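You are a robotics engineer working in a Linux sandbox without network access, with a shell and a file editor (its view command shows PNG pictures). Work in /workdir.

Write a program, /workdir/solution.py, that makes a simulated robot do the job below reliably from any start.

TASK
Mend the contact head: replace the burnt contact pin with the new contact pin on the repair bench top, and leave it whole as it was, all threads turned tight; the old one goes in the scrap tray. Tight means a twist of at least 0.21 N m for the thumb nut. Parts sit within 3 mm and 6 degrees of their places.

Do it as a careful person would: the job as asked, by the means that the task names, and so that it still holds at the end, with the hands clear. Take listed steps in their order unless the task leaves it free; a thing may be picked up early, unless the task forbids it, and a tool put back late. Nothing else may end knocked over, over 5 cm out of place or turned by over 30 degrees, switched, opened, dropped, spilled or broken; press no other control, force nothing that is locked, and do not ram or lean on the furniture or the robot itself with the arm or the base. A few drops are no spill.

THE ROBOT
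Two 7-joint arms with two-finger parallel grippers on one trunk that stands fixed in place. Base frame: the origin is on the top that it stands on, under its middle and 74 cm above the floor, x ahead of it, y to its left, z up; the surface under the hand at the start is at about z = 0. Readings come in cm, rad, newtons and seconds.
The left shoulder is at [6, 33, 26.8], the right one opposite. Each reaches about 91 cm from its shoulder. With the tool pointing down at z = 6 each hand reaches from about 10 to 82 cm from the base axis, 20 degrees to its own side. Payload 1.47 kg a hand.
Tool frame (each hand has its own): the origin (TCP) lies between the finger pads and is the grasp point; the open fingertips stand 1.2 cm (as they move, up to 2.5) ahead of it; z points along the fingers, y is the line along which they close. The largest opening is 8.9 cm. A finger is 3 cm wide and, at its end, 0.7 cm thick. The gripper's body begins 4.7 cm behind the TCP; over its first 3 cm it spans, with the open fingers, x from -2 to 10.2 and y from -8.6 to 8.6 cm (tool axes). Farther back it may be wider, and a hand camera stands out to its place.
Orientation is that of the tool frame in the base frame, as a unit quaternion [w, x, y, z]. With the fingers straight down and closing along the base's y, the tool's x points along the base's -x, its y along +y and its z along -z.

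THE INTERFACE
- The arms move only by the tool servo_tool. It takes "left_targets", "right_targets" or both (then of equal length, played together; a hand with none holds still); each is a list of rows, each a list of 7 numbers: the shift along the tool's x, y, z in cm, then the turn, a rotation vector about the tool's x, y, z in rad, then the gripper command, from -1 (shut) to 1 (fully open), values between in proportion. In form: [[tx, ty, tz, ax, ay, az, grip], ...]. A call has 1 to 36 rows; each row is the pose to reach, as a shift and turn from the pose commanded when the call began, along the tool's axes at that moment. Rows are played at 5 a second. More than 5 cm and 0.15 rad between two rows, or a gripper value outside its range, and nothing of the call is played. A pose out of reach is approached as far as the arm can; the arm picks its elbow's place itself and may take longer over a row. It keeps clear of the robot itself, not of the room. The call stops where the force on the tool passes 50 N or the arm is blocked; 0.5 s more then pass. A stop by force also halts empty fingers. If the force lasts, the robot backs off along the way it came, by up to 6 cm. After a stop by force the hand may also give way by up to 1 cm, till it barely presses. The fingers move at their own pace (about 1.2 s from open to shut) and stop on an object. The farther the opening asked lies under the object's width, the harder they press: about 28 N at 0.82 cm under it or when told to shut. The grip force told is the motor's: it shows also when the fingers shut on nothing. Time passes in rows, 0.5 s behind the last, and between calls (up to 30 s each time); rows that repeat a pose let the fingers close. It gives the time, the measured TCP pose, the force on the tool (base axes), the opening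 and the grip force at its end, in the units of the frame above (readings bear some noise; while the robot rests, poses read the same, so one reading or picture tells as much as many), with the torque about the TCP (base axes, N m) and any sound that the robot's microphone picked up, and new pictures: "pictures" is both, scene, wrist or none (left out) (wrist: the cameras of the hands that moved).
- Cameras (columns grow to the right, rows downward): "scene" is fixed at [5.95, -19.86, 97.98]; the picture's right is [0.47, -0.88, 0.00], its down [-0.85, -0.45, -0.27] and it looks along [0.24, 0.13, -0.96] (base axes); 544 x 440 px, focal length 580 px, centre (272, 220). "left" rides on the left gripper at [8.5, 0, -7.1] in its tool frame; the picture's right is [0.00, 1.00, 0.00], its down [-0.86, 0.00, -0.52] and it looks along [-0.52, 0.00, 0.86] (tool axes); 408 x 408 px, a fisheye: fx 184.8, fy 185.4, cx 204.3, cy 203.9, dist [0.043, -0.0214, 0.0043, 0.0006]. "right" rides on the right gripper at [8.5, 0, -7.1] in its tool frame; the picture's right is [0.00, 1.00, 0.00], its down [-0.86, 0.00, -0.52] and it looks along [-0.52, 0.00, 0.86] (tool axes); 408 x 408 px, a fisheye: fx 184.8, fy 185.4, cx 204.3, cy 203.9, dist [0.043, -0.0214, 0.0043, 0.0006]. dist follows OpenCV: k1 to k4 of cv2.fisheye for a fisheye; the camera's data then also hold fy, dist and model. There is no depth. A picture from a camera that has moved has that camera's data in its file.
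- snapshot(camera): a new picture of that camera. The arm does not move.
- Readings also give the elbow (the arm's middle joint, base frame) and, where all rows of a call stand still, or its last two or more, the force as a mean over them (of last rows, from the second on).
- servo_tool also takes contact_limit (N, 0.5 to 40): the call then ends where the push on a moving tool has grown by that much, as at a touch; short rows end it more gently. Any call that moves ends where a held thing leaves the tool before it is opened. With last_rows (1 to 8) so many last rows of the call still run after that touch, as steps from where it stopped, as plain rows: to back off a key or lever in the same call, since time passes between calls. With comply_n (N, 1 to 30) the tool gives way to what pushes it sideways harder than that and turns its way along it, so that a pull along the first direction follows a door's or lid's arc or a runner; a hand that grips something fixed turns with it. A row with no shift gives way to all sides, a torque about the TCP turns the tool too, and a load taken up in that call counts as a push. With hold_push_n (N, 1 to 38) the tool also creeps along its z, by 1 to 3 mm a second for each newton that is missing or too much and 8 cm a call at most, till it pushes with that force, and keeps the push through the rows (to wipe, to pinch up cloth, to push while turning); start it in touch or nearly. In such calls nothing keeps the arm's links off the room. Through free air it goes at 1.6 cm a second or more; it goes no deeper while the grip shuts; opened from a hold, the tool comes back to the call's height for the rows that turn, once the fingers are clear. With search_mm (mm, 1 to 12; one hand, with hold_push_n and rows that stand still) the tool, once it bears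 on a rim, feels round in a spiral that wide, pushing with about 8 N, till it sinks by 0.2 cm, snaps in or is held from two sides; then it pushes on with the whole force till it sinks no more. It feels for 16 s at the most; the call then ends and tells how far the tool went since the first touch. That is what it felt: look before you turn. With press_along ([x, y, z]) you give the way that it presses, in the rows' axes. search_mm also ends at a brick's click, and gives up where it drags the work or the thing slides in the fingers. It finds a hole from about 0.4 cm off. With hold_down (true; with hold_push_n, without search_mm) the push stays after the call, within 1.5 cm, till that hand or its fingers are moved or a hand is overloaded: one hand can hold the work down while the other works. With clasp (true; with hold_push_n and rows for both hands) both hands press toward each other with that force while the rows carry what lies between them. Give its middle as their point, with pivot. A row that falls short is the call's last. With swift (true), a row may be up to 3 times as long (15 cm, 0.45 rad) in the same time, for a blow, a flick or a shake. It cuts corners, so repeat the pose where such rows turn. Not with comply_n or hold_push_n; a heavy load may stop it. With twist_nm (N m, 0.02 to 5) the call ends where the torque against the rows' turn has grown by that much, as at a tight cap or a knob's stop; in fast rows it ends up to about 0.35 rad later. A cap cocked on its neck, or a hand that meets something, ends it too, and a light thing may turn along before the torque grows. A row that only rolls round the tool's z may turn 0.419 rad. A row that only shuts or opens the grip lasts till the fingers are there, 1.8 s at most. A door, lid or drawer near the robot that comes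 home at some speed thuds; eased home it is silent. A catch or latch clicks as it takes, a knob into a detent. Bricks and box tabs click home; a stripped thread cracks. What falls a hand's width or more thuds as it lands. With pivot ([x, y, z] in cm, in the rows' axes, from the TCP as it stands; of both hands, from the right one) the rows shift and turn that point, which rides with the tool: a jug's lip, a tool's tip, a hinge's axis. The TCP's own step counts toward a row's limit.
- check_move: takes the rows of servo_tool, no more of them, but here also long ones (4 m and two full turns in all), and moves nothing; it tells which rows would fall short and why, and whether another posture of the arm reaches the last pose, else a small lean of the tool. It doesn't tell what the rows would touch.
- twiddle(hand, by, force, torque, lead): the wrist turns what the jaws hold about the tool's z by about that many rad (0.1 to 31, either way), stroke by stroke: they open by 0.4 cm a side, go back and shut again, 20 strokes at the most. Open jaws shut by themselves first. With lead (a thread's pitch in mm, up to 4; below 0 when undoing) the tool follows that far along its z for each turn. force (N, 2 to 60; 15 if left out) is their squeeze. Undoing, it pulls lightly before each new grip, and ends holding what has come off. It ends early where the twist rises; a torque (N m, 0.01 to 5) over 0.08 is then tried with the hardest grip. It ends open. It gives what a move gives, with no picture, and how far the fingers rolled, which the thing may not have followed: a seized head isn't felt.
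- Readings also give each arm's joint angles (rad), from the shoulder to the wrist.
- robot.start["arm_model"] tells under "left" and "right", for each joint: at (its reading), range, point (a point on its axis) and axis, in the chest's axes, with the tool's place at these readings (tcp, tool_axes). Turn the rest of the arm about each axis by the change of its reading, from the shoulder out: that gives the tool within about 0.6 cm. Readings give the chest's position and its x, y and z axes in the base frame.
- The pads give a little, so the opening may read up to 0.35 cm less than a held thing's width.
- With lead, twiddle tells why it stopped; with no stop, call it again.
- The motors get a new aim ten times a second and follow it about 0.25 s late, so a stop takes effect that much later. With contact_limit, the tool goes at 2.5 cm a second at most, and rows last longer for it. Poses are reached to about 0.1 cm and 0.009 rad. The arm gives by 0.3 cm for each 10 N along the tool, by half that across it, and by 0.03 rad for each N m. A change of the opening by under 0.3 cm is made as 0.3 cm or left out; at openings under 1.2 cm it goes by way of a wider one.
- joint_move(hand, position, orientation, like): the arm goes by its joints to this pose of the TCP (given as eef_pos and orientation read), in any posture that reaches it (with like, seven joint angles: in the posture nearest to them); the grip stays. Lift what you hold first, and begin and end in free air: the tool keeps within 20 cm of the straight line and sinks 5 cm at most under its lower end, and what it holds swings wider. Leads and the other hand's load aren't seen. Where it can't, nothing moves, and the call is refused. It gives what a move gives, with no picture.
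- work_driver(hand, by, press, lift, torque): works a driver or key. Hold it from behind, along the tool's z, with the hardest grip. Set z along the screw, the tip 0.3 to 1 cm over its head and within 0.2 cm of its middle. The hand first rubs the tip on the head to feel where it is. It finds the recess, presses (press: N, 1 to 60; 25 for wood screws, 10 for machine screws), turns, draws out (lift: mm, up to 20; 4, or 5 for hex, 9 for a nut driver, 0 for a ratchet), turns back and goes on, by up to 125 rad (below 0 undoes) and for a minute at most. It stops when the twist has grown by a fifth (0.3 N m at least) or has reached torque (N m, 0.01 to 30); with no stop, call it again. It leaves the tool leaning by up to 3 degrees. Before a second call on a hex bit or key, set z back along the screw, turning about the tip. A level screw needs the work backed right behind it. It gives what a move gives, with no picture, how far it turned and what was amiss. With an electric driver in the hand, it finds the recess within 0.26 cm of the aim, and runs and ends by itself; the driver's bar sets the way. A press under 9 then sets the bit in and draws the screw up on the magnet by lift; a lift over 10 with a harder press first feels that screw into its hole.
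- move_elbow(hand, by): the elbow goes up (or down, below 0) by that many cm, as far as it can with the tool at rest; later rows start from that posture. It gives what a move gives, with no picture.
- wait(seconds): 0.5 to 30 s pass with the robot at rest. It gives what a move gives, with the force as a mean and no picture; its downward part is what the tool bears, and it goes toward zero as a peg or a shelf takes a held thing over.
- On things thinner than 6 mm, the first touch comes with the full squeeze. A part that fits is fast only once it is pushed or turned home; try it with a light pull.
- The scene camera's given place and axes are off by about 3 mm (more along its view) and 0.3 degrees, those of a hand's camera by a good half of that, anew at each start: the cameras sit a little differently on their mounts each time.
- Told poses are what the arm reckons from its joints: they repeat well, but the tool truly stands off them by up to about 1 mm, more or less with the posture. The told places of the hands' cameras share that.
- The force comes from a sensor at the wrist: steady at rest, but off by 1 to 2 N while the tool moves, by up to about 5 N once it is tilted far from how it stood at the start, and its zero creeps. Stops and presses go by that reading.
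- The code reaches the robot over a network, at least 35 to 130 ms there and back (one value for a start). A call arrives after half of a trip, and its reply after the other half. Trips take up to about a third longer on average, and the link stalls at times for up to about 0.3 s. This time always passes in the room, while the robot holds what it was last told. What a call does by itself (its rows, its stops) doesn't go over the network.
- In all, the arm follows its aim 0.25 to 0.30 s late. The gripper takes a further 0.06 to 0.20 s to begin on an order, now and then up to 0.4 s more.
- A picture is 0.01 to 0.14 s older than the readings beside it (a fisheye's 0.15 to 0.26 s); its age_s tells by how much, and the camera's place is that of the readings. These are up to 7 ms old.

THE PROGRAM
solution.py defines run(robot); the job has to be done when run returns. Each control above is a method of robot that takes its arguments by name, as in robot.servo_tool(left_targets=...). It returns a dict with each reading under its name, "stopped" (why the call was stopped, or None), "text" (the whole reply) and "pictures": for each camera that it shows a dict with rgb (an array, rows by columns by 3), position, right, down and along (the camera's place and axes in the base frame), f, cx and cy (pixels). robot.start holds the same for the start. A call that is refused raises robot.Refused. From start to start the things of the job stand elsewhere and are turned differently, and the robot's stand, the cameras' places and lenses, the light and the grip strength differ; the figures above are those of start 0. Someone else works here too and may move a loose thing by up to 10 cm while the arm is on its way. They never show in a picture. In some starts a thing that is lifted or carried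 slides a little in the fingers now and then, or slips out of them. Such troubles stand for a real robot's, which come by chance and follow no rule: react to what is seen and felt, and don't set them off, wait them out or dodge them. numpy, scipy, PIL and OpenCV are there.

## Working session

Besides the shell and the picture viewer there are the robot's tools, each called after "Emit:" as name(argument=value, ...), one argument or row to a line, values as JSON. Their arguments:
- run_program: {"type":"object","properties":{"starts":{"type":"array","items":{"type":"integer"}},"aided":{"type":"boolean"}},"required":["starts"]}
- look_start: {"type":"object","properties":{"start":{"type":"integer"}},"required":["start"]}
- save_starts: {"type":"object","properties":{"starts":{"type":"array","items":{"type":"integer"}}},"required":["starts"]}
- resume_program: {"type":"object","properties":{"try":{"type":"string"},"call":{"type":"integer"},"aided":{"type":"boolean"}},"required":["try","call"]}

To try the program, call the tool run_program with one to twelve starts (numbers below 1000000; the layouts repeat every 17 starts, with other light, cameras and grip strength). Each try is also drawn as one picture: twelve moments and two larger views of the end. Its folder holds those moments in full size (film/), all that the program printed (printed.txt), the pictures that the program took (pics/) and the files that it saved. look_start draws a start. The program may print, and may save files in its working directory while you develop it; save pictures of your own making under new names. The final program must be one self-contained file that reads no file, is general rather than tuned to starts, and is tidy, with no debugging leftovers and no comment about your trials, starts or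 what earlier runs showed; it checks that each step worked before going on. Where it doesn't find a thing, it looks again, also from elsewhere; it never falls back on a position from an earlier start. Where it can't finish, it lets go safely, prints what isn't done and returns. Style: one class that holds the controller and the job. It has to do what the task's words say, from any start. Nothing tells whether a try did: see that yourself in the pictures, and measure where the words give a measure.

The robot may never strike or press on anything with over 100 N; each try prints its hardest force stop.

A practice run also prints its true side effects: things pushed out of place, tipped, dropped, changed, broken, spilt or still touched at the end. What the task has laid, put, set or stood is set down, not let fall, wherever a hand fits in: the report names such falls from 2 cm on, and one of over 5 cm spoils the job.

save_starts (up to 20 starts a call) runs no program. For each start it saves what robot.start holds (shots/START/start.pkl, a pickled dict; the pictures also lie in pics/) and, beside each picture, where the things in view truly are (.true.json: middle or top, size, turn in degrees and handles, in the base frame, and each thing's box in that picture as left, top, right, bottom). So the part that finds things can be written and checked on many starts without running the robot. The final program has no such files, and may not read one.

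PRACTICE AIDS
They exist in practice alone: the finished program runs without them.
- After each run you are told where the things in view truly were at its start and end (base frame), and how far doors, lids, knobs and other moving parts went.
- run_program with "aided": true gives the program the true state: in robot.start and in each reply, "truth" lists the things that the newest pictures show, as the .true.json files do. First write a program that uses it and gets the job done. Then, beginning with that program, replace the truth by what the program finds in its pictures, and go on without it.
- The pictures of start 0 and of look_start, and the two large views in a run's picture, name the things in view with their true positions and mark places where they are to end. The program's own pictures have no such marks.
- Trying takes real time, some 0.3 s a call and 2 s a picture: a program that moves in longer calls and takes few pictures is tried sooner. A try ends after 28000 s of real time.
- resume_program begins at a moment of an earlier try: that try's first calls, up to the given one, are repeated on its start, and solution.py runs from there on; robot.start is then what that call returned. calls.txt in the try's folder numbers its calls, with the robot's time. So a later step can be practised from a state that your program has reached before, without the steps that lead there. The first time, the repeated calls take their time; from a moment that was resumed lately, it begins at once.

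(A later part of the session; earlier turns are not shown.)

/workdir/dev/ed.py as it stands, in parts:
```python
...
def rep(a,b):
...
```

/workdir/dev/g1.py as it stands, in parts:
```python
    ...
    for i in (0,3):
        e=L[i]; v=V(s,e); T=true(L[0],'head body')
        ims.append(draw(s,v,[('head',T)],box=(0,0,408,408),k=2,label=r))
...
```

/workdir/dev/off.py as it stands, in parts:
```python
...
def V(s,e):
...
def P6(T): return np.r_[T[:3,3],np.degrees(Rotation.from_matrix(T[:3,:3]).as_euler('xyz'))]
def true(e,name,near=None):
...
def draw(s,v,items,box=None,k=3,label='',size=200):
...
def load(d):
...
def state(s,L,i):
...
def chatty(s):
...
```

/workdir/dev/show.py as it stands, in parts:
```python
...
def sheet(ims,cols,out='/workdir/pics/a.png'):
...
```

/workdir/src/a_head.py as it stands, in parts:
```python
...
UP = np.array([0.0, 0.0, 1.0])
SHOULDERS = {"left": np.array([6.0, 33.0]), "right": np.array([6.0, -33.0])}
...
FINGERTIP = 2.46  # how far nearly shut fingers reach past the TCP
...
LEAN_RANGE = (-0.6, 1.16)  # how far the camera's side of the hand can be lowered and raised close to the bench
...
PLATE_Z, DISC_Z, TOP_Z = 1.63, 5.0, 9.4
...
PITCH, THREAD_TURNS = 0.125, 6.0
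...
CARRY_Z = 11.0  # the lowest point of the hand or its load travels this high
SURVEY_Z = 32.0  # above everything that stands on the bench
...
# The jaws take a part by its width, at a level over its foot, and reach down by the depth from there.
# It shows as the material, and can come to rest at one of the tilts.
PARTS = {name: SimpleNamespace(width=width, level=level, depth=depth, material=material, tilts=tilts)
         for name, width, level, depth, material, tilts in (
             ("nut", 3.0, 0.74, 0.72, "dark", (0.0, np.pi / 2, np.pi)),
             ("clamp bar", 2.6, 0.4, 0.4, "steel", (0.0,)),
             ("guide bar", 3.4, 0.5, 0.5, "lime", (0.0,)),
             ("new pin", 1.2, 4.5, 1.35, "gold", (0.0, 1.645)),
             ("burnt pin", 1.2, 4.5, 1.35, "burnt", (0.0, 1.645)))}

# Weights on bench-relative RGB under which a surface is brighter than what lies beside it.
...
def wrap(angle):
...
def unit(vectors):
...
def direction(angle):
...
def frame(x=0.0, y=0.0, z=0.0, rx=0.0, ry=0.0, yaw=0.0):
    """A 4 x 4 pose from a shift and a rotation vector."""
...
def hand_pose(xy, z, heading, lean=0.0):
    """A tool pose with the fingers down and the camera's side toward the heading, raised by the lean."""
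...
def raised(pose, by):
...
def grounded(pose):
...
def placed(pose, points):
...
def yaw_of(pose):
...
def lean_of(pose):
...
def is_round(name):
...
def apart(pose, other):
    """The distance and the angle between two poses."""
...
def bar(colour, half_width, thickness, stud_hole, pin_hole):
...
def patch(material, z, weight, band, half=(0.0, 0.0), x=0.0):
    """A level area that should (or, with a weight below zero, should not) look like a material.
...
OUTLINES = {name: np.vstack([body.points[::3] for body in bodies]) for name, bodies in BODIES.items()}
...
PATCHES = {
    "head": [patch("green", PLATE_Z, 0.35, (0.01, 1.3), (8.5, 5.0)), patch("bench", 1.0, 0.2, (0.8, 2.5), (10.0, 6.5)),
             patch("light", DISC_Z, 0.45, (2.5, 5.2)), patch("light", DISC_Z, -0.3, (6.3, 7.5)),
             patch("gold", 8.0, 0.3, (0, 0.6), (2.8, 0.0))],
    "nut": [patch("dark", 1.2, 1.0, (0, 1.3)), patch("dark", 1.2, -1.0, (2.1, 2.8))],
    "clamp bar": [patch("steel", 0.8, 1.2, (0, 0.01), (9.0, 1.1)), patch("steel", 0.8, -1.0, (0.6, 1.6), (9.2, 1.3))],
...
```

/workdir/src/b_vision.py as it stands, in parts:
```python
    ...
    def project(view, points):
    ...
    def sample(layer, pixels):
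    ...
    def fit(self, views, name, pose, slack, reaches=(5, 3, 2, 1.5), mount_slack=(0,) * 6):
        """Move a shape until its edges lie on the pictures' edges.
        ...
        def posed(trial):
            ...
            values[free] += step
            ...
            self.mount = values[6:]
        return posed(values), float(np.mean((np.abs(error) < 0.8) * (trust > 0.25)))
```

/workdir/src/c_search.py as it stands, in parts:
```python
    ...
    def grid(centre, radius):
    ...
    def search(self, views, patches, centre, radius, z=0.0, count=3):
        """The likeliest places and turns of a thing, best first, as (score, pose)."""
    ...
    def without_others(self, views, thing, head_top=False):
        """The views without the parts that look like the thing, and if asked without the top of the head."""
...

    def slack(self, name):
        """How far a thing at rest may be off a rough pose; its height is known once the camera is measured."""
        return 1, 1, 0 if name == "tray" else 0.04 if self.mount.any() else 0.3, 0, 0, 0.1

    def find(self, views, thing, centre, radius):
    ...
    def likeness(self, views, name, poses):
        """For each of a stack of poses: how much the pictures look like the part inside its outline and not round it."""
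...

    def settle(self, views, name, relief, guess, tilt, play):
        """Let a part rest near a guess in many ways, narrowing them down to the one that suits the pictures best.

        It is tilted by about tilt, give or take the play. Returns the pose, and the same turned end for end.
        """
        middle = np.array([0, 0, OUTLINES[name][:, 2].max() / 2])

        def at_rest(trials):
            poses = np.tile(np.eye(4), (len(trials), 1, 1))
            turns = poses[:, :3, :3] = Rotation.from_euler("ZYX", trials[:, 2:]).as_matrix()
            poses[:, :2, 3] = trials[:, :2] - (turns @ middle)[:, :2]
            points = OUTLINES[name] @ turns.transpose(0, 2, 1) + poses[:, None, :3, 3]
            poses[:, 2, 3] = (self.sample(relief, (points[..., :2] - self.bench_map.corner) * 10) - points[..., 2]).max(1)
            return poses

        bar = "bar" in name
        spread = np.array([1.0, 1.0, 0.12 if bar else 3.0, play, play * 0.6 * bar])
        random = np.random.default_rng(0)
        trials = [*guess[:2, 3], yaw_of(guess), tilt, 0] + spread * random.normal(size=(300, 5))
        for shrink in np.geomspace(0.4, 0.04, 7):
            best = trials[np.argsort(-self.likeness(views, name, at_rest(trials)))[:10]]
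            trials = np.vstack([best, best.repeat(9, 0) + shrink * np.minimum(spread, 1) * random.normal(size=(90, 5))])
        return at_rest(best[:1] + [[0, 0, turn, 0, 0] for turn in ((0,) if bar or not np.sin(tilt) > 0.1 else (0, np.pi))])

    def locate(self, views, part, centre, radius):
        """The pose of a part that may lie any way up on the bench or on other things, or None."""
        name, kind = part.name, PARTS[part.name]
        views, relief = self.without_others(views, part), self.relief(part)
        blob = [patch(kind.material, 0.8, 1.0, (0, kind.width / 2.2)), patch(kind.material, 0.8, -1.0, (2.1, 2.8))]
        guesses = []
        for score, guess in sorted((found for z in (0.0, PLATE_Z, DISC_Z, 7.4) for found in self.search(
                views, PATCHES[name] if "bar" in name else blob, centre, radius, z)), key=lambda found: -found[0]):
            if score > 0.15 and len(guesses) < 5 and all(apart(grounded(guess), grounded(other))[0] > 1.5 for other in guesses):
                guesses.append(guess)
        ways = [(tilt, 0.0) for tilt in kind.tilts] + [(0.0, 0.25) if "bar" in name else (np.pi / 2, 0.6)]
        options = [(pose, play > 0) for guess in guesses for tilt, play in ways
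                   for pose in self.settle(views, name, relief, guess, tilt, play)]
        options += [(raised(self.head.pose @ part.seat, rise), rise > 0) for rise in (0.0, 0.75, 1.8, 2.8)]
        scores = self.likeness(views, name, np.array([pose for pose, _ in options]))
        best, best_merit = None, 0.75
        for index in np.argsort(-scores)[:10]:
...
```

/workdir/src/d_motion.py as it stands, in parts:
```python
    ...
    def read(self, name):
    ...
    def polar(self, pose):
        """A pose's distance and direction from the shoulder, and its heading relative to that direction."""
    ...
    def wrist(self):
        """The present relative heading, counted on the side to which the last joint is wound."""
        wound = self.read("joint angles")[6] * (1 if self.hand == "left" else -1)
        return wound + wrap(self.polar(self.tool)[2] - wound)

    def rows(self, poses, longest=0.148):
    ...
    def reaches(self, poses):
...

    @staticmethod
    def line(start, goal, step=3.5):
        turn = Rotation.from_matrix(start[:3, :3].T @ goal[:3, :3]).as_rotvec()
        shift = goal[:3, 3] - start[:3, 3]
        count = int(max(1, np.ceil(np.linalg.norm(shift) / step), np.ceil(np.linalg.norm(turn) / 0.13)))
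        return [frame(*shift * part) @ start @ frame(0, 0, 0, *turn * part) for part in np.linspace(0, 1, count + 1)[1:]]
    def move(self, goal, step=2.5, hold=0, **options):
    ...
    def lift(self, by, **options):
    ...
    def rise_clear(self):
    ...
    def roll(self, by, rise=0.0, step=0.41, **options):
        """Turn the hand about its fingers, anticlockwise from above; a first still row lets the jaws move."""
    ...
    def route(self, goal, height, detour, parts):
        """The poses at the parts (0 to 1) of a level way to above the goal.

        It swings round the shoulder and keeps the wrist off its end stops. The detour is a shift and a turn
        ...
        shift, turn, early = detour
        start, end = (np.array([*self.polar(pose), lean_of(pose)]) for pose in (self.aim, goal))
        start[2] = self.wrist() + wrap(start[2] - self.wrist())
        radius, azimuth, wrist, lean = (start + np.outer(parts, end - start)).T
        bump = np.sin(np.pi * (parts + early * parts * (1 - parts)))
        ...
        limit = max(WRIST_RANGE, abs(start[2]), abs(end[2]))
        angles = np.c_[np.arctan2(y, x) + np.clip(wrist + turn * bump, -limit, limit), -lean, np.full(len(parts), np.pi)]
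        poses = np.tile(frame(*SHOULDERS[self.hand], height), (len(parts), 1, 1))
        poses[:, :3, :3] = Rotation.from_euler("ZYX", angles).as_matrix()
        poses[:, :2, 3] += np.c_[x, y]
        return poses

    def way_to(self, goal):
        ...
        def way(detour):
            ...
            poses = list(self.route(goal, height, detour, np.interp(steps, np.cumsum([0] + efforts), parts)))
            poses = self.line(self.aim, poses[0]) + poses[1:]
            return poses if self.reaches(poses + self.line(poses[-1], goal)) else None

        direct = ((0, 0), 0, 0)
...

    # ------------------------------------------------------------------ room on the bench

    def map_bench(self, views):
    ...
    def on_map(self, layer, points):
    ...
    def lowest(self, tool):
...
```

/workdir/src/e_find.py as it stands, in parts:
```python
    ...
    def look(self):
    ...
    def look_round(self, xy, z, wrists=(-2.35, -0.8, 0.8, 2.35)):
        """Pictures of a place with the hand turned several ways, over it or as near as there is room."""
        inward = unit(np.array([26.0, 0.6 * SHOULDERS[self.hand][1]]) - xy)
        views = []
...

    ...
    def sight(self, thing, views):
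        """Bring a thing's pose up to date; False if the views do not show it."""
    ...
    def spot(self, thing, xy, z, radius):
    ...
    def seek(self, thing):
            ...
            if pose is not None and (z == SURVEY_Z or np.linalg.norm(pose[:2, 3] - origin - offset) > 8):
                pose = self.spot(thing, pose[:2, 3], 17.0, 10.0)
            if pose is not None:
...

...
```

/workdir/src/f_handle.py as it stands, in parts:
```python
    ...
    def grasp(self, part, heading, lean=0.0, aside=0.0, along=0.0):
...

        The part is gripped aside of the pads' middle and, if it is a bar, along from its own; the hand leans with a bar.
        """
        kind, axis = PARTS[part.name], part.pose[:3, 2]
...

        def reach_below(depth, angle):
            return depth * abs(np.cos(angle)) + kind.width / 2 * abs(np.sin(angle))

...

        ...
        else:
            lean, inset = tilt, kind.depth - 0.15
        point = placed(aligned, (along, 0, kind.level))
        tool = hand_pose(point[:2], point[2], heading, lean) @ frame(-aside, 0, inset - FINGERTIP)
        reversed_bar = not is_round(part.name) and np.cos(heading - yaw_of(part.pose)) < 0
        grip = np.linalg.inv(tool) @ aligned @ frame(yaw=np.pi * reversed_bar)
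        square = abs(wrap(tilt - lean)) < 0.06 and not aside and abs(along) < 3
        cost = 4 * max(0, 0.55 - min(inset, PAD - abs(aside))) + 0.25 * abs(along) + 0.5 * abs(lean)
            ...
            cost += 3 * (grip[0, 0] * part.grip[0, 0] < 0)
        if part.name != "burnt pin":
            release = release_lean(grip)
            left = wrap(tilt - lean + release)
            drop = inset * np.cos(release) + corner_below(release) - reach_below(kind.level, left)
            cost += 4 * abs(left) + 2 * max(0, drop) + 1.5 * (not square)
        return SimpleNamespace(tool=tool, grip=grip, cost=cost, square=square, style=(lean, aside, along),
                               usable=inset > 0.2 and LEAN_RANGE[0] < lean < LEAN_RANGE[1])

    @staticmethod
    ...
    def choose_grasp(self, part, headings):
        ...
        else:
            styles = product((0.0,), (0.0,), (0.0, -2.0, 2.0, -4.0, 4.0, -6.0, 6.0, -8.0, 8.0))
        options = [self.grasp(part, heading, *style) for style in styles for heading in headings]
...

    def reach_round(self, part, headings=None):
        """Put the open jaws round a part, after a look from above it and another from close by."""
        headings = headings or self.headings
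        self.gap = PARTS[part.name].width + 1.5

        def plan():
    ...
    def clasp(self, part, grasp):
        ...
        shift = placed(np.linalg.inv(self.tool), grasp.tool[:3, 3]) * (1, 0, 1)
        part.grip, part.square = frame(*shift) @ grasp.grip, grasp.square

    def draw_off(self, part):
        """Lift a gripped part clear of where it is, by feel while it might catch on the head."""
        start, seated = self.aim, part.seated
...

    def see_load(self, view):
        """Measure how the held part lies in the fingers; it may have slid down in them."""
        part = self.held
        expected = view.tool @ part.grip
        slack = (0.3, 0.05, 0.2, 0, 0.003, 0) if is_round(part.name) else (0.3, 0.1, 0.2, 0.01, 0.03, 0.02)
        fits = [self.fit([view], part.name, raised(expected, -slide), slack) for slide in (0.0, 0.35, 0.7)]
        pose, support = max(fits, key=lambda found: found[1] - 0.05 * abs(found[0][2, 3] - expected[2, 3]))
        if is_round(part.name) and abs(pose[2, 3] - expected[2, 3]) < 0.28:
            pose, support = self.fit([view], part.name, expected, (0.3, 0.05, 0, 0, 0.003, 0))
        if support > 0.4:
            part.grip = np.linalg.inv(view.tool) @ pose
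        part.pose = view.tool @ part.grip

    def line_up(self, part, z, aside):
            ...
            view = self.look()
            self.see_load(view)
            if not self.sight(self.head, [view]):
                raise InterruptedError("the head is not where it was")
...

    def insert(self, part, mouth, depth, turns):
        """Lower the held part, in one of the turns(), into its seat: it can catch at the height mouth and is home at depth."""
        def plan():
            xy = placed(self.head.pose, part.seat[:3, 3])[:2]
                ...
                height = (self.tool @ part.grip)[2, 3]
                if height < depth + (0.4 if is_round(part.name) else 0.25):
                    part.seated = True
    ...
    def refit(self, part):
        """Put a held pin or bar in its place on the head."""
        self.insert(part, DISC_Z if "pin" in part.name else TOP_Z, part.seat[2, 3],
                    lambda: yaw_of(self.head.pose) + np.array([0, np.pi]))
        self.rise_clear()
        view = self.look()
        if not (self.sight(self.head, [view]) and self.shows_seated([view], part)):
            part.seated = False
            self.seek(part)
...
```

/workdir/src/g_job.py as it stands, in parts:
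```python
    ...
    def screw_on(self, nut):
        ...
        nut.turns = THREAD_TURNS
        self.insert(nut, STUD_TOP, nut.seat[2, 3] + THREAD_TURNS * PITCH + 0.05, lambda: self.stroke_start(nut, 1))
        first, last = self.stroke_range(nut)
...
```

```bash
cd /workdir && cp -r src dev/src_022 && cat > dev/p1.py <<'EOF'
exec(open('/workdir/dev/ed.py').read())
# 1 tolerance
rep("""        return posed(values), float(np.mean((np.abs(error) < 0.8) * (trust > 0.25)))""",
"""        return posed(values), float(np.mean((np.abs(error) < (0.8 if self.mount.any() else 1.8)) * (trust > 0.25)))""")
rep('''    def slack(self, name):
        """How far a thing at rest may be off a rough pose; its height is known once the camera is measured."""
        return 1, 1, 0 if name == "tray" else 0.04 if self.mount.any() else 0.3, 0, 0, 0.1
''','''    @staticmethod
    def slack(name):
        """How far a thing at rest may be off a rough pose."""
        return 1, 1, 0 if name == "tray" else 0.04, 0, 0, 0.1
''')
# 3 pin grip
rep('''        part.grip, part.square = frame(*shift) @ grasp.grip, grasp.square
''','''        part.grip, part.square = frame(*shift) @ grasp.grip, grasp.square
        if part.name == "new pin" and part.square:
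            self.see_load(self.look(), part, (0.15, 0.05, 0, 0, 0, 0))
''')
rep('''    def see_load(self, view):
        """Measure how the held part lies in the fingers; it may have slid down in them."""
        part = self.held
        expected = view.tool @ part.grip
        slack = (0.3, 0.05, 0.2, 0, 0.003, 0) if is_round(part.name) else (0.3, 0.1, 0.2, 0.01, 0.03, 0.02)
        fits = [self.fit([view], part.name, raised(expected, -slide), slack) for slide in (0.0, 0.35, 0.7)]
        pose, support = max(fits, key=lambda found: found[1] - 0.05 * abs(found[0][2, 3] - expected[2, 3]))
        if is_round(part.name) and abs(pose[2, 3] - expected[2, 3]) < 0.28:
            pose, support = self.fit([view], part.name, expected, (0.3, 0.05, 0, 0, 0.003, 0))
        if support > 0.4:
            part.grip = np.linalg.inv(view.tool) @ pose
        part.pose = view.tool @ part.grip
''','''    def see_load(self, view, part, slack):
        """Measure how a part lies in the fingers; with slack in height, it may have slid down in them."""
        expected = view.tool @ part.grip
        slides = (0.0, 0.35, 0.7) if slack[2] else (0.0,)
        fits = [self.fit([view], part.name, raised(expected, -slide), slack) for slide in slides]
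        pose, support = max(fits, key=lambda found: found[1] - 0.05 * abs(found[0][2, 3] - expected[2, 3]))
        if part.name == "nut" and slack[2] and abs(pose[2, 3] - expected[2, 3]) < 0.28:
            self.see_load(view, part, np.multiply(slack, (1, 1, 0, 1, 1, 1)))
        elif support > 0.4:
            part.grip = np.linalg.inv(view.tool) @ pose
''')
rep('''            self.see_load(view)
''','''            if part.name == "nut":
                self.see_load(view, part, (0.3, 0.05, 0.2, 0, 0.003, 0))
            elif "bar" in part.name:
                self.see_load(view, part, (0.3, 0.1, 0.2, 0.01, 0.03, 0.02))
            part.pose = view.tool @ part.grip
''')
rep('''    def insert(self, part, mouth, depth, turns):
        """Lower the held part, in one of the turns(), into its seat: it can catch at the height mouth and is home at depth."""
''','''    def insert(self, part, mouth, depth, margin, turns):
        """Lower the held part, in one of the turns(), from the height mouth into its seat at depth, or up to margin more."""
''')
rep("if height < depth + (0.4 if is_round(part.name) else 0.25):","if height < depth + margin:")
rep('''        self.insert(part, DISC_Z if "pin" in part.name else TOP_Z, part.seat[2, 3],
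                    lambda: yaw_of(self.head.pose) + np.array([0, np.pi]))
        self.rise_clear()
        view = self.look()
        if not (self.sight(self.head, [view]) and self.shows_seated([view], part)):
''','''        mouth, margin = (DISC_Z + 0.6, 1.3) if "pin" in part.name else (TOP_Z, 0.25)
        self.insert(part, mouth, part.seat[2, 3], margin, lambda: yaw_of(self.head.pose) + np.array([0, np.pi]))
        self.rise_clear()
        views = self.look_round(part.pose[:2, 3], 15.0, (-0.8, 0.8))
        if not (views and self.sight(self.head, views) and self.shows_seated(views, part)):
''')
rep("THREAD_TURNS * PITCH + 0.05, lambda","THREAD_TURNS * PITCH + 0.05, 0.4, lambda")
# 4 posture
rep('''        wound = self.read("joint angles")[6] * (1 if self.hand == "left" else -1)
        return wound + wrap(self.polar(self.tool)[2] - wound)
''','''        wrist = self.polar(self.tool)[2]
        wound = self.read("joint angles")[6] * (1 if self.hand == "left" else -1)
        return wrist if abs(lean_of(self.tool)) > 0.1 else wound + wrap(wrist - wound)
''')
rep('''        """The poses at the parts (0 to 1) of a level way to above the goal.
''','''        """The poses at the parts (0 to 1) of a level way of the upright hand to above the goal.
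''')
rep('''        start, end = (np.array([*self.polar(pose), lean_of(pose)]) for pose in (self.aim, goal))
''','''        start, end = (np.array(self.polar(pose)) for pose in (self.aim, goal))
''')
rep("radius, azimuth, wrist, lean = (start","radius, azimuth, wrist = (start")
rep('''        angles = np.c_[np.arctan2(y, x) + np.clip(wrist + turn * bump, -limit, limit), -lean, np.full(len(parts), np.pi)]
        poses = np.tile(frame(*SHOULDERS[self.hand], height), (len(parts), 1, 1))
        poses[:, :3, :3] = Rotation.from_euler("ZYX", angles).as_matrix()
''','''        headings = np.arctan2(y, x) + np.clip(wrist + turn * bump, -limit, limit)
        poses = np.tile(hand_pose(SHOULDERS[self.hand], height, 0.0), (len(parts), 1, 1))
        poses[:, :3, :3] = Rotation.from_rotvec(np.outer(headings, UP)).as_matrix() @ poses[:, :3, :3]
''')
rep('''for pose in (self.aim, goal))
        height = max(''','''for pose in (self.aim, goal, hand_pose((0, 0), 0, 0)))
        height = max(''')
rep('''            poses = self.line(self.aim, poses[0]) + poses[1:]
            return poses if self.reaches(poses + self.line(poses[-1], goal)) else None
''','''            first, last = (raised(pose, height - pose[2, 3]) for pose in (self.aim, goal))
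            poses = self.line(self.aim, first)[:-1] + self.line(first, poses[0]) + poses[1:-1] + self.line(poses[-1], last)
            return poses if self.reaches(poses + self.line(last, goal)) else None
''')
rep('''    # ------------------------------------------------------------------ room on the bench
''','''    def straighten(self):
        """Bring the empty hand upright, and a wrist that has folded over in leaning back to its usual side."""
        if abs(lean_of(self.aim)) > 0.05:
            self.rise_clear()
            self.move(hand_pose(self.aim[:2, 3], max(self.aim[2, 3], CARRY_Z + FINGERTIP), yaw_of(self.aim)))
        if abs(self.read("joint angles")[4]) > 1.6 or self.read("joint angles")[5] < 0:
            self.lift(SURVEY_Z + 12 - self.aim[2, 3])
            azimuth = self.polar(self.aim)[1]
            pose = hand_pose(SHOULDERS[self.hand] + 38 * direction(azimuth), SURVEY_Z + 12, azimuth)
            self.reading = self.robot.joint_move(
                hand=self.hand, position=pose[:3, 3].tolist(), like=[float(azimuth), 0, 0, 1.7, 0, 1.3, 0],
                orientation=np.roll(Rotation.from_matrix(pose[:3, :3]).as_quat(), 1).tolist())
            self.aim = self.tool

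    # ------------------------------------------------------------------ room on the bench
''')
rep('''        inward = unit(np.array([26.0,''','''        self.straighten()
        inward = unit(np.array([26.0,''')
rep('''        headings = headings or self.headings
''','''        headings = headings or self.headings
        self.straighten()
''')
# 6 bars need not be taken with a lean
rep('''        The part is gripped aside of the pads' middle and, if it is a bar, along from its own; the hand leans with a bar.
''','''        The part is gripped aside of the pads' middle and, if it is a bar, along from its own.
''')
rep('''        else:
            lean, inset = tilt, kind.depth - 0.15
''','''        else:
            inset = kind.depth - 0.15 + 0.5 * abs(tilt - lean)
''')
rep("square = abs(wrap(tilt - lean)) < 0.06 and not aside and abs(along) < 3","square = abs(tilt) < 0.06 and not lean and not aside and abs(along) < 3")
rep('''        if part.name != "burnt pin":
            release''','''        if part.name == "new pin" or part.name == "nut":
            release''')
rep('''            cost += 4 * abs(left) + 2 * max(0, drop) + 1.5 * (not square)
        return SimpleNamespace(tool=tool, grip=grip, cost=cost, square=square, style=(lean, aside, along),
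                               usable=inset > 0.2 and LEAN_RANGE[0] < lean < LEAN_RANGE[1])
''','''            cost += 4 * abs(left) + 2 * max(0, drop)
        return SimpleNamespace(tool=tool, grip=grip, cost=cost + 1.5 * (not square), square=square,
                               style=(lean, aside, along), usable=inset > 0.2)
''')
EOF
python3 dev/p1.py; cat dev/ed.py; cat dev/f1.py
```

```text
import glob
def rep(a,b):
    hits=[(f,open(f).read()) for f in glob.glob('/workdir/src/*.py')]
    hits=[(f,s) for f,s in hits if a in s]
    assert len(hits)==1 and hits[0][1].count(a)==1,([(f,s.count(a)) for f,s in hits],a)
    open(hits[0][0],'w').write(hits[0][1].replace(a,b))
exec(open('/workdir/dev/off.py').read())
s,L=load('019_start13'); chatty(s)
remap(s,L); state(s,L,38)
part=[t for t in s.things if t.name=='guide bar'][0]; part.seat=frame(0,0,5.6)
views=[V(s,e) for e in L[37:40]]
t=time.time(); P=s.locate(views,part,np.array(L[37]['p'][:2]),18); print(time.time()-t,P6(P))
ims=[draw(s,v,[('guide bar',true(L[37],'guide'))],k=2.4) for v in views]
s,L=load('015_start0'); chatty(s); remap(s,L); state(s,L,58)
part=[t for t in s.things if t.name=='nut' and not t.seated][0]; part.seat=frame(7.6,0,7.4)
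views=[V(s,e) for e in L[58:61]]
t=time.time(); P=s.locate(views,part,np.array(L[58]['p'][:2]),18); print(time.time()-t,P6(P),[x for x in L[58]['truth'] if 'nut' in x['name']])
ims+=[draw(s,v,[('nut',P)],k=6,size=80) for v in views]
sheet(ims,3)
```

```bash
cd /workdir && cat > dev/p2.py <<'EOF'
exec(open('/workdir/dev/ed.py').read())
rep('''        if part.name == "new pin" or part.name == "nut":
            release''','''        if part.name != "burnt pin":
            release''')
rep("return depth * abs(np.cos(angle)) + kind.width / 2 * abs(np.sin(angle))","return depth * abs(np.cos(angle)) + kind.width / 2 * abs(np.sin(angle)) * is_round(part.name)")
rep("styles = product((0.0,), (0.0,), (0.0, -2.0,","styles = product((0.0, -0.49, 0.49), (0.0,), (0.0, -2.0,")
s=open('/workdir/src/c_search.py').read()
a=s.index('    def settle(')
s=s[:a]+'''    def settle(self, views, name, relief, guess, tilt, play):
        """Let a part rest near a guess in many ways, narrowing them down to the one that suits the pictures best.

        In each it rocks from the tilt, by up to the play, till its middle lies lowest.
        """
        middle = np.array([0, 0, OUTLINES[name][:, 2].max() / 2])
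        outline = np.vstack([OUTLINES[name], OUTLINES[name][::2] * (1, 0.3, 1)]) - middle
        rocked = Rotation.from_rotvec(np.outer(tilt + np.arange(-play, play + 0.01, 0.05), (0, 1, 0))).as_matrix()

        def at_rest(trials):
            yawed, rolled = (Rotation.from_euler(axis, trials[:, k:k + 1]).as_matrix()[:, None] for axis, k in (("z", 2), ("x", 3)))
            turns = yawed @ rocked @ rolled
            points = (outline @ turns.transpose(0, 1, 3, 2)).reshape(-1, len(outline), 3)
            cells = (points[..., :2] + trials[:, None, :2].repeat(len(rocked), 0) - self.bench_map.corner) * 10
            heights = (self.sample(relief, cells) - points[..., 2]).max(1).reshape(len(trials), -1)
            poses = np.tile(np.eye(4), (len(trials), 1, 1))
            poses[:, :3, :3] = turns[np.arange(len(trials)), heights.argmin(1)]
            poses[:, :3, 3] = np.c_[trials[:, :2], heights.min(1)] - poses[:, :3, :3] @ middle
            return poses

        spread = np.array([1.0, 1.0, 3.0, 0.0] if is_round(name) else [1.5, 1.5, 0.15, 0.0])
        random = np.random.default_rng(0)
        trials = [*guess[:2, 3], yaw_of(guess), 0] + spread * random.normal(size=(300, 4))
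        for shrink in np.geomspace(0.4, 0.04, 7):
            best = trials[np.argsort(-self.likeness(views, name, at_rest(trials)))[:10]]
            trials = np.vstack([best, best.repeat(9, 0) + shrink * np.minimum(spread, 1) * random.normal(size=(90, 4))])
        return at_rest(best[:1] + [[0, 0, turn, 0] for turn in ((0, np.pi) if np.sin(tilt) > 0.1 else (0,))])

    def locate(self, views, part, centre, radius):
        """The pose of a part that may lie any way up on the bench or on other things, or None."""
        name, kind = part.name, PARTS[part.name]
        views, relief = self.without_others(views, part), self.relief(part)
        blob = [patch(kind.material, 0.8, 1.0, (0, kind.width / 2.2)), patch(kind.material, 0.8, -1.0, (2.1, 2.8))]
        guesses = []
        for score, guess in sorted((found for z in (0.0, PLATE_Z, 3.3, DISC_Z, 7.4) for found in self.search(
                views, PATCHES[name] if "bar" in name else blob, centre, radius, z)), key=lambda found: -found[0]):
            if score > 0.15 and len(guesses) < 6 and all(apart(grounded(guess), grounded(other))[0] > 1.5 for other in guesses):
                guesses.append(guess)
        poses = [pose for guess in guesses for way in kind.rests for pose in self.settle(views, name, relief, guess, *way)]
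        poses += [raised(self.head.pose @ part.seat, rise) for rise in (0.0, 0.75, 1.8, 2.8)]
        scores = self.likeness(views, name, np.array(poses))
        best, best_merit = None, 0.75
        for index in np.argsort(-scores)[:10]:
            outline = placed(poses[index], OUTLINES[name])
            level = outline[:, 2].min() < 0.1 and any(abs(np.arccos(np.clip(poses[index][2, 2], -1, 1)) - tilt) < 0.03 for tilt, _ in kind.rests)
            slack = (0.5, 0.5, 0.04, 0, 0, 0.15) if level else (0.5, 0.5, 0.3, 0.1, 0.1, 0.15)
            pose, support = self.fit(views, name, poses[index], slack, (3, 2, 1.5, 1.5))
            merit = support + min(self.likeness(views, name, pose[None])[0], scores[index]) - 0.1 * (not level)
            merit -= 0.3 * (self.on_map(self.bench_map.low, pose[None, :2, 3])[0] < -0.5)
            if merit > best_merit and self.on_map(self.bench_map.tall, outline).mean() > 0:
                best, best_merit = pose, merit
        return best

'''
open('/workdir/src/c_search.py','w').write(s)
rep('''# It shows as the material, and can come to rest at one of the tilts.
PARTS = {name: SimpleNamespace(width=width, level=level, depth=depth, material=material, tilts=tilts)
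         for name, width, level, depth, material, tilts in (
             ("nut", 3.0, 0.74, 0.72, "dark", (0.0, np.pi / 2, np.pi)),
             ("clamp bar", 2.6, 0.4, 0.4, "steel", (0.0,)),
             ("guide bar", 3.4, 0.5, 0.5, "lime", (0.0,)),
             ("new pin", 1.2, 4.5, 1.35, "gold", (0.0, 1.645)),
             ("burnt pin", 1.2, 4.5, 1.35, "burnt", (0.0, 1.645)))}
''','''# It shows as the material. Its rests are the tilts at which it can lie, and how far it can rock from them on an edge.
PARTS = {name: SimpleNamespace(width=width, level=level, depth=depth, material=material, rests=rests)
         for name, width, level, depth, material, rests in (
             ("nut", 3.0, 0.74, 0.72, "dark", ((0.0, 0.7), (np.pi / 2, 0.0), (np.pi, 0.7))),
             ("clamp bar", 2.6, 0.4, 0.4, "steel", ((0.0, 0.8),)),
             ("guide bar", 3.4, 0.5, 0.5, "lime", ((0.0, 0.8),)),
             ("new pin", 1.2, 4.5, 1.35, "gold", ((0.0, 0.0), (1.645, 0.8))),
             ("burnt pin", 1.2, 4.5, 1.35, "burnt", ((0.0, 0.0), (1.645, 0.8))))}
''')
rep("pose = self.spot(thing, pose[:2, 3], 17.0, 10.0)","pose = self.spot(thing, pose[:2, 3], 17.0, 5.0)")
EOF
python3 dev/p2.py; cat > dev/f5.py <<'EOF'
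exec(open('/workdir/dev/off.py').read())
s,L=load('022_start33'); chatty(s)
s.bench_map=SimpleNamespace(**pickle.load(open('/workdir/runs/022_start33/map.pkl','rb')))
ims=[]
for a,b,rad in ((37,41,18),(41,45,40),(49,53,40)):
    state(s,L,a+1)
    part=[t for t in s.things if t.name=='clamp bar'][0]
    views=[V(s,e) for e in L[a:b]]
    t=time.time(); P=s.locate(views,part,np.array(L[a]['p'][:2]),rad); print(time.time()-t,None if P is None else P6(P))
    if a==37: ims+=[draw(s,v,[('clamp bar',P if P is not None else true(L[37],'clamp'))],k=2.4) for v in views]
sheet(ims,2)
EOF
python3 dev/f5.py
```

```text
    [ 29.7 -11.6   2.2   0.   -2.9  59.4] -> [ 29.57 -11.8    2.15   5.4   -1.96  59.68] loose sup 0.31 like 0.12 0.11
    [   0.3   -2.2    0.     0.     0.  -179.7] -> [  0.33  -2.1   -0.01   0.     0.   178.  ] level sup 0.31 like 0.11 0.09
    [ 40.  -12.2   2.5   0.    0.  125.8] -> [ 40.07 -12.13   2.67  -1.85  -2.06 126.76] loose sup 0.41 like 0.10 0.06
    [ 37.  -10.6   2.3   0.   -2.9  61.7] -> [ 36.91 -10.49   2.6    0.86  -1.13  60.3 ] loose sup 0.32 like 0.05 0.04
    [37.5  1.1  1.5 -0.   8.6 77.9] -> [37.57  1.28  1.4  -3.21  8.11 77.34] loose sup 0.20 like 0.04 0.01
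    [38.6 -1.   1.7  0.   8.6 75.9] -> [38.41 -1.01  1.95 -1.13 11.7  74.41] loose sup 0.20 like 0.04 0.02
    [20.8 -6.2  9.4  0.   0.  90.2] -> [20.88 -6.18  9.39 -8.15 -0.46 89.58] loose sup 0.30 like 0.02 0.02
    [20.8 -6.2  8.4  0.   0.  90.2] -> [ 20.84  -6.35   8.29 -11.9   -0.07  90.02] loose sup 0.37 like -0.00 -0.00
    [20.8 -6.2  7.4  0.   0.  90.2] -> [20.87 -6.24  7.4   1.72 -0.5  90.49] loose sup 0.43 like -0.02 -0.02
    [20.8 -6.2  6.6  0.   0.  90.2] -> [20.76 -6.12  6.68 -1.71  0.44 90.35] loose sup 0.38 like -0.03 -0.04
2.622403383255005 None
    [ 48.1 -12.8   0.    0.    0.   87.7] -> [ 48.36 -12.83  -0.     0.     0.    88.14] level sup 0.63 like 0.37 0.34
    [ 48.2 -13.1   0.    0.    0.   88. ] -> [ 48.35 -13.21  -0.01   0.     0.    88.2 ] level sup 0.62 like 0.37 0.34
    [49.1 11.3  0.   0.   0.  87.8] -> [49.12 11.51  0.01  0.    0.   88.01] level sup 0.51 like 0.37 0.36
    [-14.8   0.2   0.   -0.    0.   -2.8] -> [-14.82   0.32   0.01   0.     0.    -3.87] level sup 0.44 like 0.34 0.31
    [48.3 -8.3  0.   0.   0.  87.7] -> [48.5  -8.32  0.    0.    0.   88.18] level sup 0.60 like 0.33 0.30
    [49.   9.6  0.   0.   0.  89. ] -> [49.05  9.54  0.01  0.    0.   88.12] level sup 0.48 like 0.33 0.32
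    [20.8 -6.2  6.6  0.   0.  90.1] -> [20.84 -6.03  6.96 -8.15 -3.32 89.75] loose sup 0.42 like -0.01 -0.01
    [20.8 -6.2  9.4  0.   0.  90.1] -> [20.89 -6.27  9.16 -0.88 -1.06 90.98] loose sup 0.36 like -0.02 -0.02
    [20.8 -6.2  7.3  0.   0.  90.1] -> [20.84 -6.07  7.08 -4.1  -0.38 90.56] loose sup 0.41 like -0.03 -0.01
    [20.8 -6.2  8.4  0.   0.  90.1] -> [20.62 -6.11  7.58 16.6   1.63 90.29] loose sup 0.36 like -0.03 -0.03
5.601297855377197 None
    [ 48.2 -12.3   0.    0.    0.   88.1] -> [ 48.33 -12.37   0.01   0.     0.    88.29] level sup 0.63 like 0.39 0.38
    [ 48.2 -12.3   0.    0.    0.   88.2] -> [ 48.33 -12.37   0.01   0.     0.    88.28] level sup 0.63 like 0.39 0.38
    [49.1 11.1  0.   0.   0.  89. ] -> [49.09 11.06  0.01  0.    0.   88.13] level sup 0.54 like 0.34 0.33
    [49.  11.1  0.   0.   0.  88.7] -> [49.09 11.3   0.01  0.    0.   88.19] level sup 0.57 like 0.34 0.33
    [48.5 -5.1  0.   0.   0.  88.1] -> [48.56 -5.01  0.02  0.    0.   88.23] level sup 0.61 like 0.32 0.32
    [48.9  6.2  0.   0.   0.  89. ] -> [48.92  6.26  0.02 -0.    0.   88.37] level sup 0.55 like 0.29 0.28
    [20.8 -6.2  6.6  0.   0.  90.1] -> [ 21.05  -6.23   6.48 -10.11   2.78  90.07] loose sup 0.47 like -0.01 -0.00
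    [20.8 -6.2  7.3  0.   0.  90.1] -> [ 20.97  -6.25   7.2  -13.6   -1.1   89.93] loose sup 0.40 like -0.03 -0.00
    [20.8 -6.2  9.4  0.   0.  90.1] -> [ 20.98  -6.39   9.6  -11.39   2.55  90.8 ] loose sup 0.40 like -0.04 -0.03
    [20.8 -6.2  8.4  0.   0.  90.1] -> [20.71 -6.34  7.94 -7.47 -1.28 90.47] loose sup 0.47 like -0.04 -0.04
5.706775665283203 None
```

View /workdir/pics/a.png

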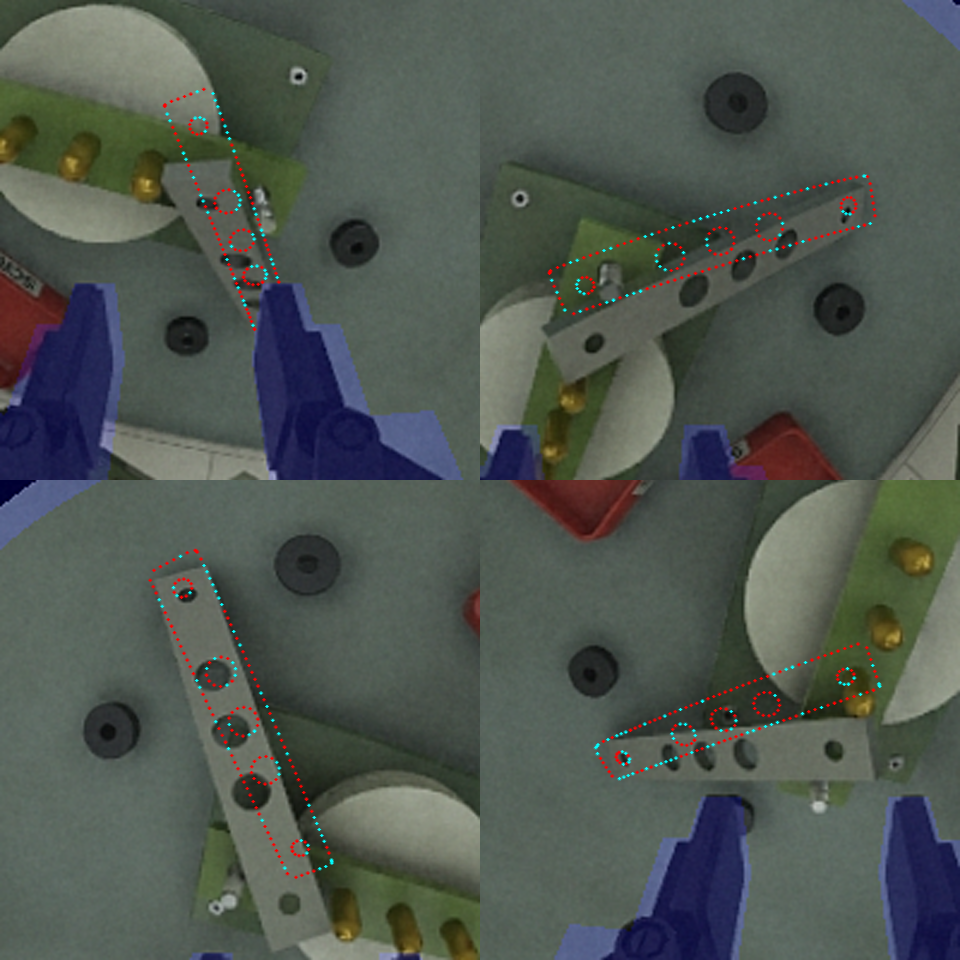

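```bash
cd /workdir && cat > dev/f6.py <<'EOF'
exec(open('/workdir/dev/off.py').read())
s,L=load('022_start33'); print(s.tints)
state(s,L,38)
T=frame(26.1,3.4,4.8,yaw=np.radians(39))@frame(ry=np.radians(32))@frame(z=-.4)
ims=[]
for i in (37,38,39,40):
    v=V(s,L[i]); 
    pts=placed(T,[(x,y,.8) for x in (-6,-4.5,-1.4,1.4,4.5,6) for y in (0,)]); rel=s.sample(cv2.GaussianBlur(v.image,(0,0),1),s.project(v,pts)[None])[0]; l=np.log(rel)
    print(i,np.c_[l[:,0]-l[:,1],l[:,2]-l[:,1],l[:,1]].round(3).tolist())
    ims.append(draw(s,v,[('clamp bar',T)],box=(0,0,408,408),k=1))
    ims.append((np.stack([v.classes['steel'],v.classes['bench'],v.classes['dark']],-1)*255).astype(np.uint8))
sheet(ims,4)
EOF
python3 dev/f6.py
```

```text
{'right': [array([-0.125, -0.09 ], dtype=float32), array([-0.126, -0.087], dtype=float32), array([-0.127, -0.09 ], dtype=float32)]}
37 [[0.07000000029802322, -0.008999999612569809, -0.014999999664723873], [0.05700000002980232, 0.004000000189989805, -0.23899999260902405], [0.0689999982714653, 0.014000000432133675, -0.19900000095367432], [0.06400000303983688, -0.0020000000949949026, -0.08399999886751175], [0.05999999865889549, -0.019999999552965164, -0.7480000257492065], [0.07199999690055847, -0.010999999940395355, -0.8270000219345093]]
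38 [[0.08799999952316284, -0.01899999938905239, 0.014999999664723873], [0.08699999749660492, -0.020999999716877937, -0.003000000026077032], [0.07000000029802322, -0.035999998450279236, -0.0430000014603138], [0.08399999886751175, -0.010999999940395355, -0.09799999743700027], [0.07000000029802322, -0.0020000000949949026, -0.054999999701976776], [0.07599999755620956, -0.004000000189989805, -0.05400000140070915]]
39 [[0.07500000298023224, -0.027000000700354576, 0.1379999965429306], [0.06599999964237213, -0.027000000700354576, 0.15800000727176666], [0.0729999989271164, -0.023000000044703484, 0.12700000405311584], [0.07199999690055847, -0.019999999552965164, 0.11299999803304672], [0.08299999684095383, -0.003000000026077032, 0.0729999989271164], [0.07599999755620956, -0.017000000923871994, 0.07400000095367432]]
40 [[0.06700000166893005, -0.026000000536441803, 0.11100000143051147], [0.06700000166893005, -0.027000000700354576, 0.10700000077486038], [0.07199999690055847, -0.01899999938905239, 0.06400000303983688], [0.050999999046325684, -0.020999999716877937, 0.03400000184774399], [0.06199999898672104, -0.010999999940395355, -0.006000000052154064], [0.07199999690055847, -0.01600000075995922, 0.012000000104308128]]
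```

View /workdir/pics/a.png

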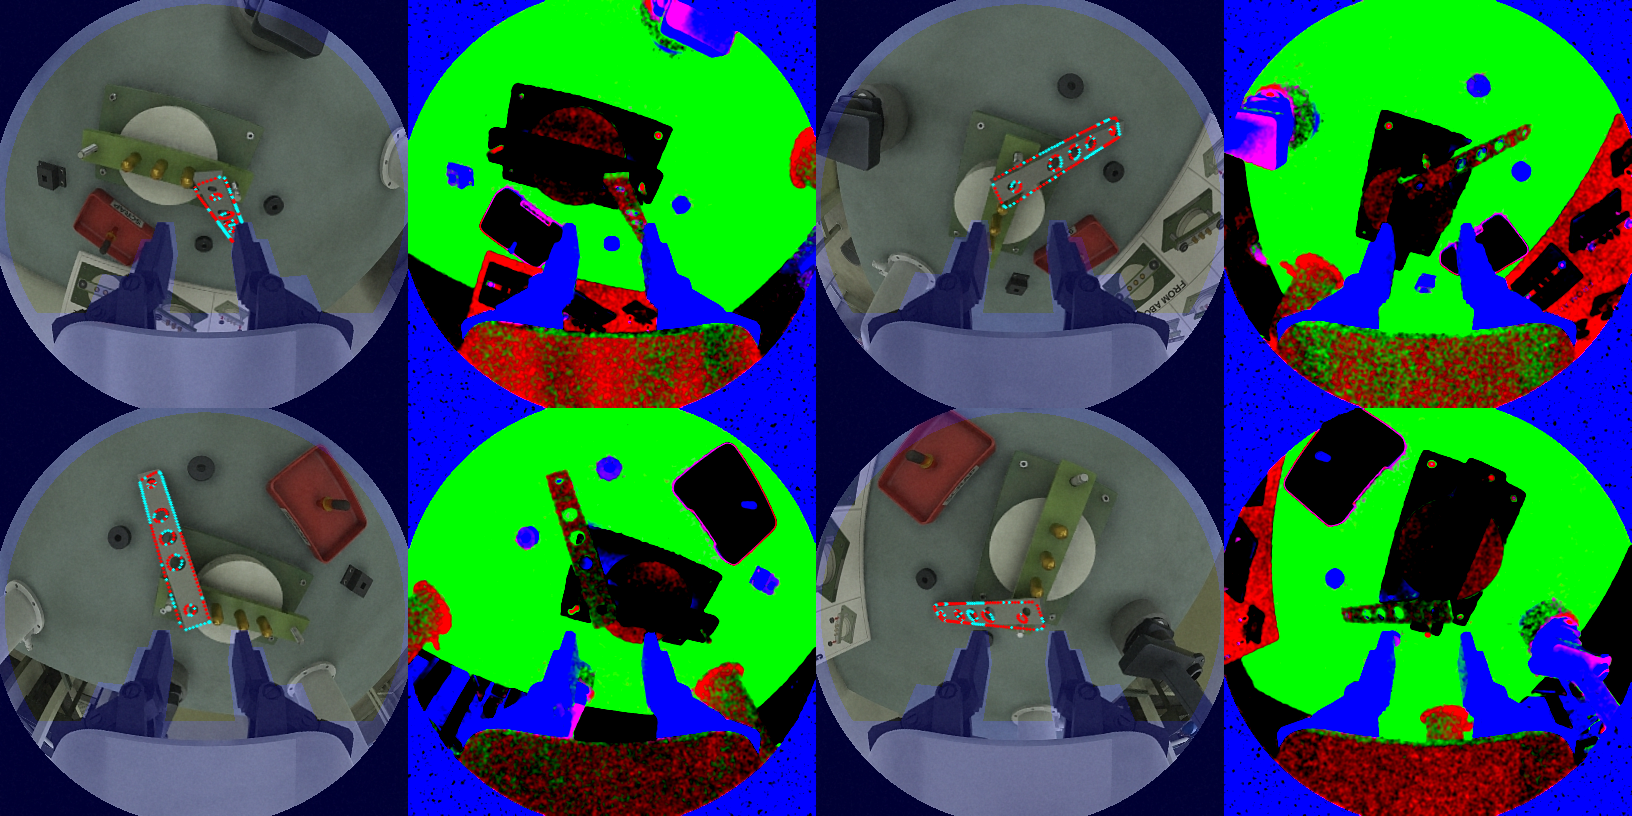

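```bash
cd /workdir && cat > dev/f7.py <<'EOF'
exec(open('/workdir/dev/off.py').read())
import matplotlib; matplotlib.use('Agg'); import matplotlib.pyplot as plt
D={k:[] for k in ('clamp','disc','bench','plate','guide')}
for d in sorted(glob.glob('/workdir/runs/019_start*')+glob.glob('/workdir/runs/022_start*')):
    try: s,L=load(d.split('/')[-1])
    except Exception as e: continue
    for i,e in enumerate(L):
        if i<3 or i%3 or e['held']: continue
        s.mount=e['mount']; v=V(s,e); sm=cv2.GaussianBlur(v.image,(0,0),1)
        def add(k,pts):
            px=s.project(v,pts)[None]; ok=s.sample(v.mask,px)[0]>0
            if ok.sum()>=3:
                l=np.log(s.sample(sm,px)[0][ok]); D[k].append(np.median(np.c_[l[:,0]-l[:,1],l[:,2]-l[:,1],l[:,1]],0))
        T=true(e,'clamp'); H=true(e,'head body'); G=true(e,'guide')
        if T is not None and np.linalg.norm(T[:2,3]-e['p'][:2])<20 and T[2,3]<.2:
            add('clamp',placed(T,[(x,y,.8) for x in (-6,-4.5,-1.4,1.4,4.5,6) for y in (-.5,.5)]))
            add('bench',placed(T,[(x,y,0) for x in (-6,-4.5,-1.4,1.4,4.5,6) for y in (-2.5,2.5)]))
        if G is not None and np.linalg.norm(G[:2,3]-e['p'][:2])<20 and G[2,3]<.2:
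            add('guide',placed(G,[(x,y,1) for x in (-6,-4.5,-1.4,1.4,4.5,6) for y in (-.5,.5)]))
        if H is not None and np.linalg.norm(H[:2,3]-e['p'][:2])<20:
            add('disc',placed(H,[(x,y,5) for x in (-2,0,2) for y in (-4.3,4.3)]))
            add('plate',placed(H,[(x,y,1.6) for x in (-7,7) for y in (-5.5,5.5,-4,4)]))
f,ax=plt.subplots(1,2,figsize=(16,8))
for k,v in D.items():
    v=np.array(v); ax[0].scatter(v[:,0],v[:,1],s=8,label=k); ax[1].scatter(v[:,0],v[:,2],s=8)
ax[0].scatter([.07],[-.02],c='k',marker='x'); ax[0].legend(); ax[0].grid(); ax[1].grid(); ax[0].set_xlim(-.15,.3); ax[0].set_ylim(-.5,.2); ax[1].set_xlim(-.15,.3); plt.tight_layout(); plt.savefig('/workdir/pics/a.png',dpi=80)
EOF
python3 dev/f7.py
```

```text
Traceback (most recent call last):
  File "/workdir/dev/f7.py", line 2, in <module>
    import matplotlib; matplotlib.use('Agg'); import matplotlib.pyplot as plt
    ^^^^^^^^^^^^^^^^^
ModuleNotFoundError: No module named 'matplotlib'
```

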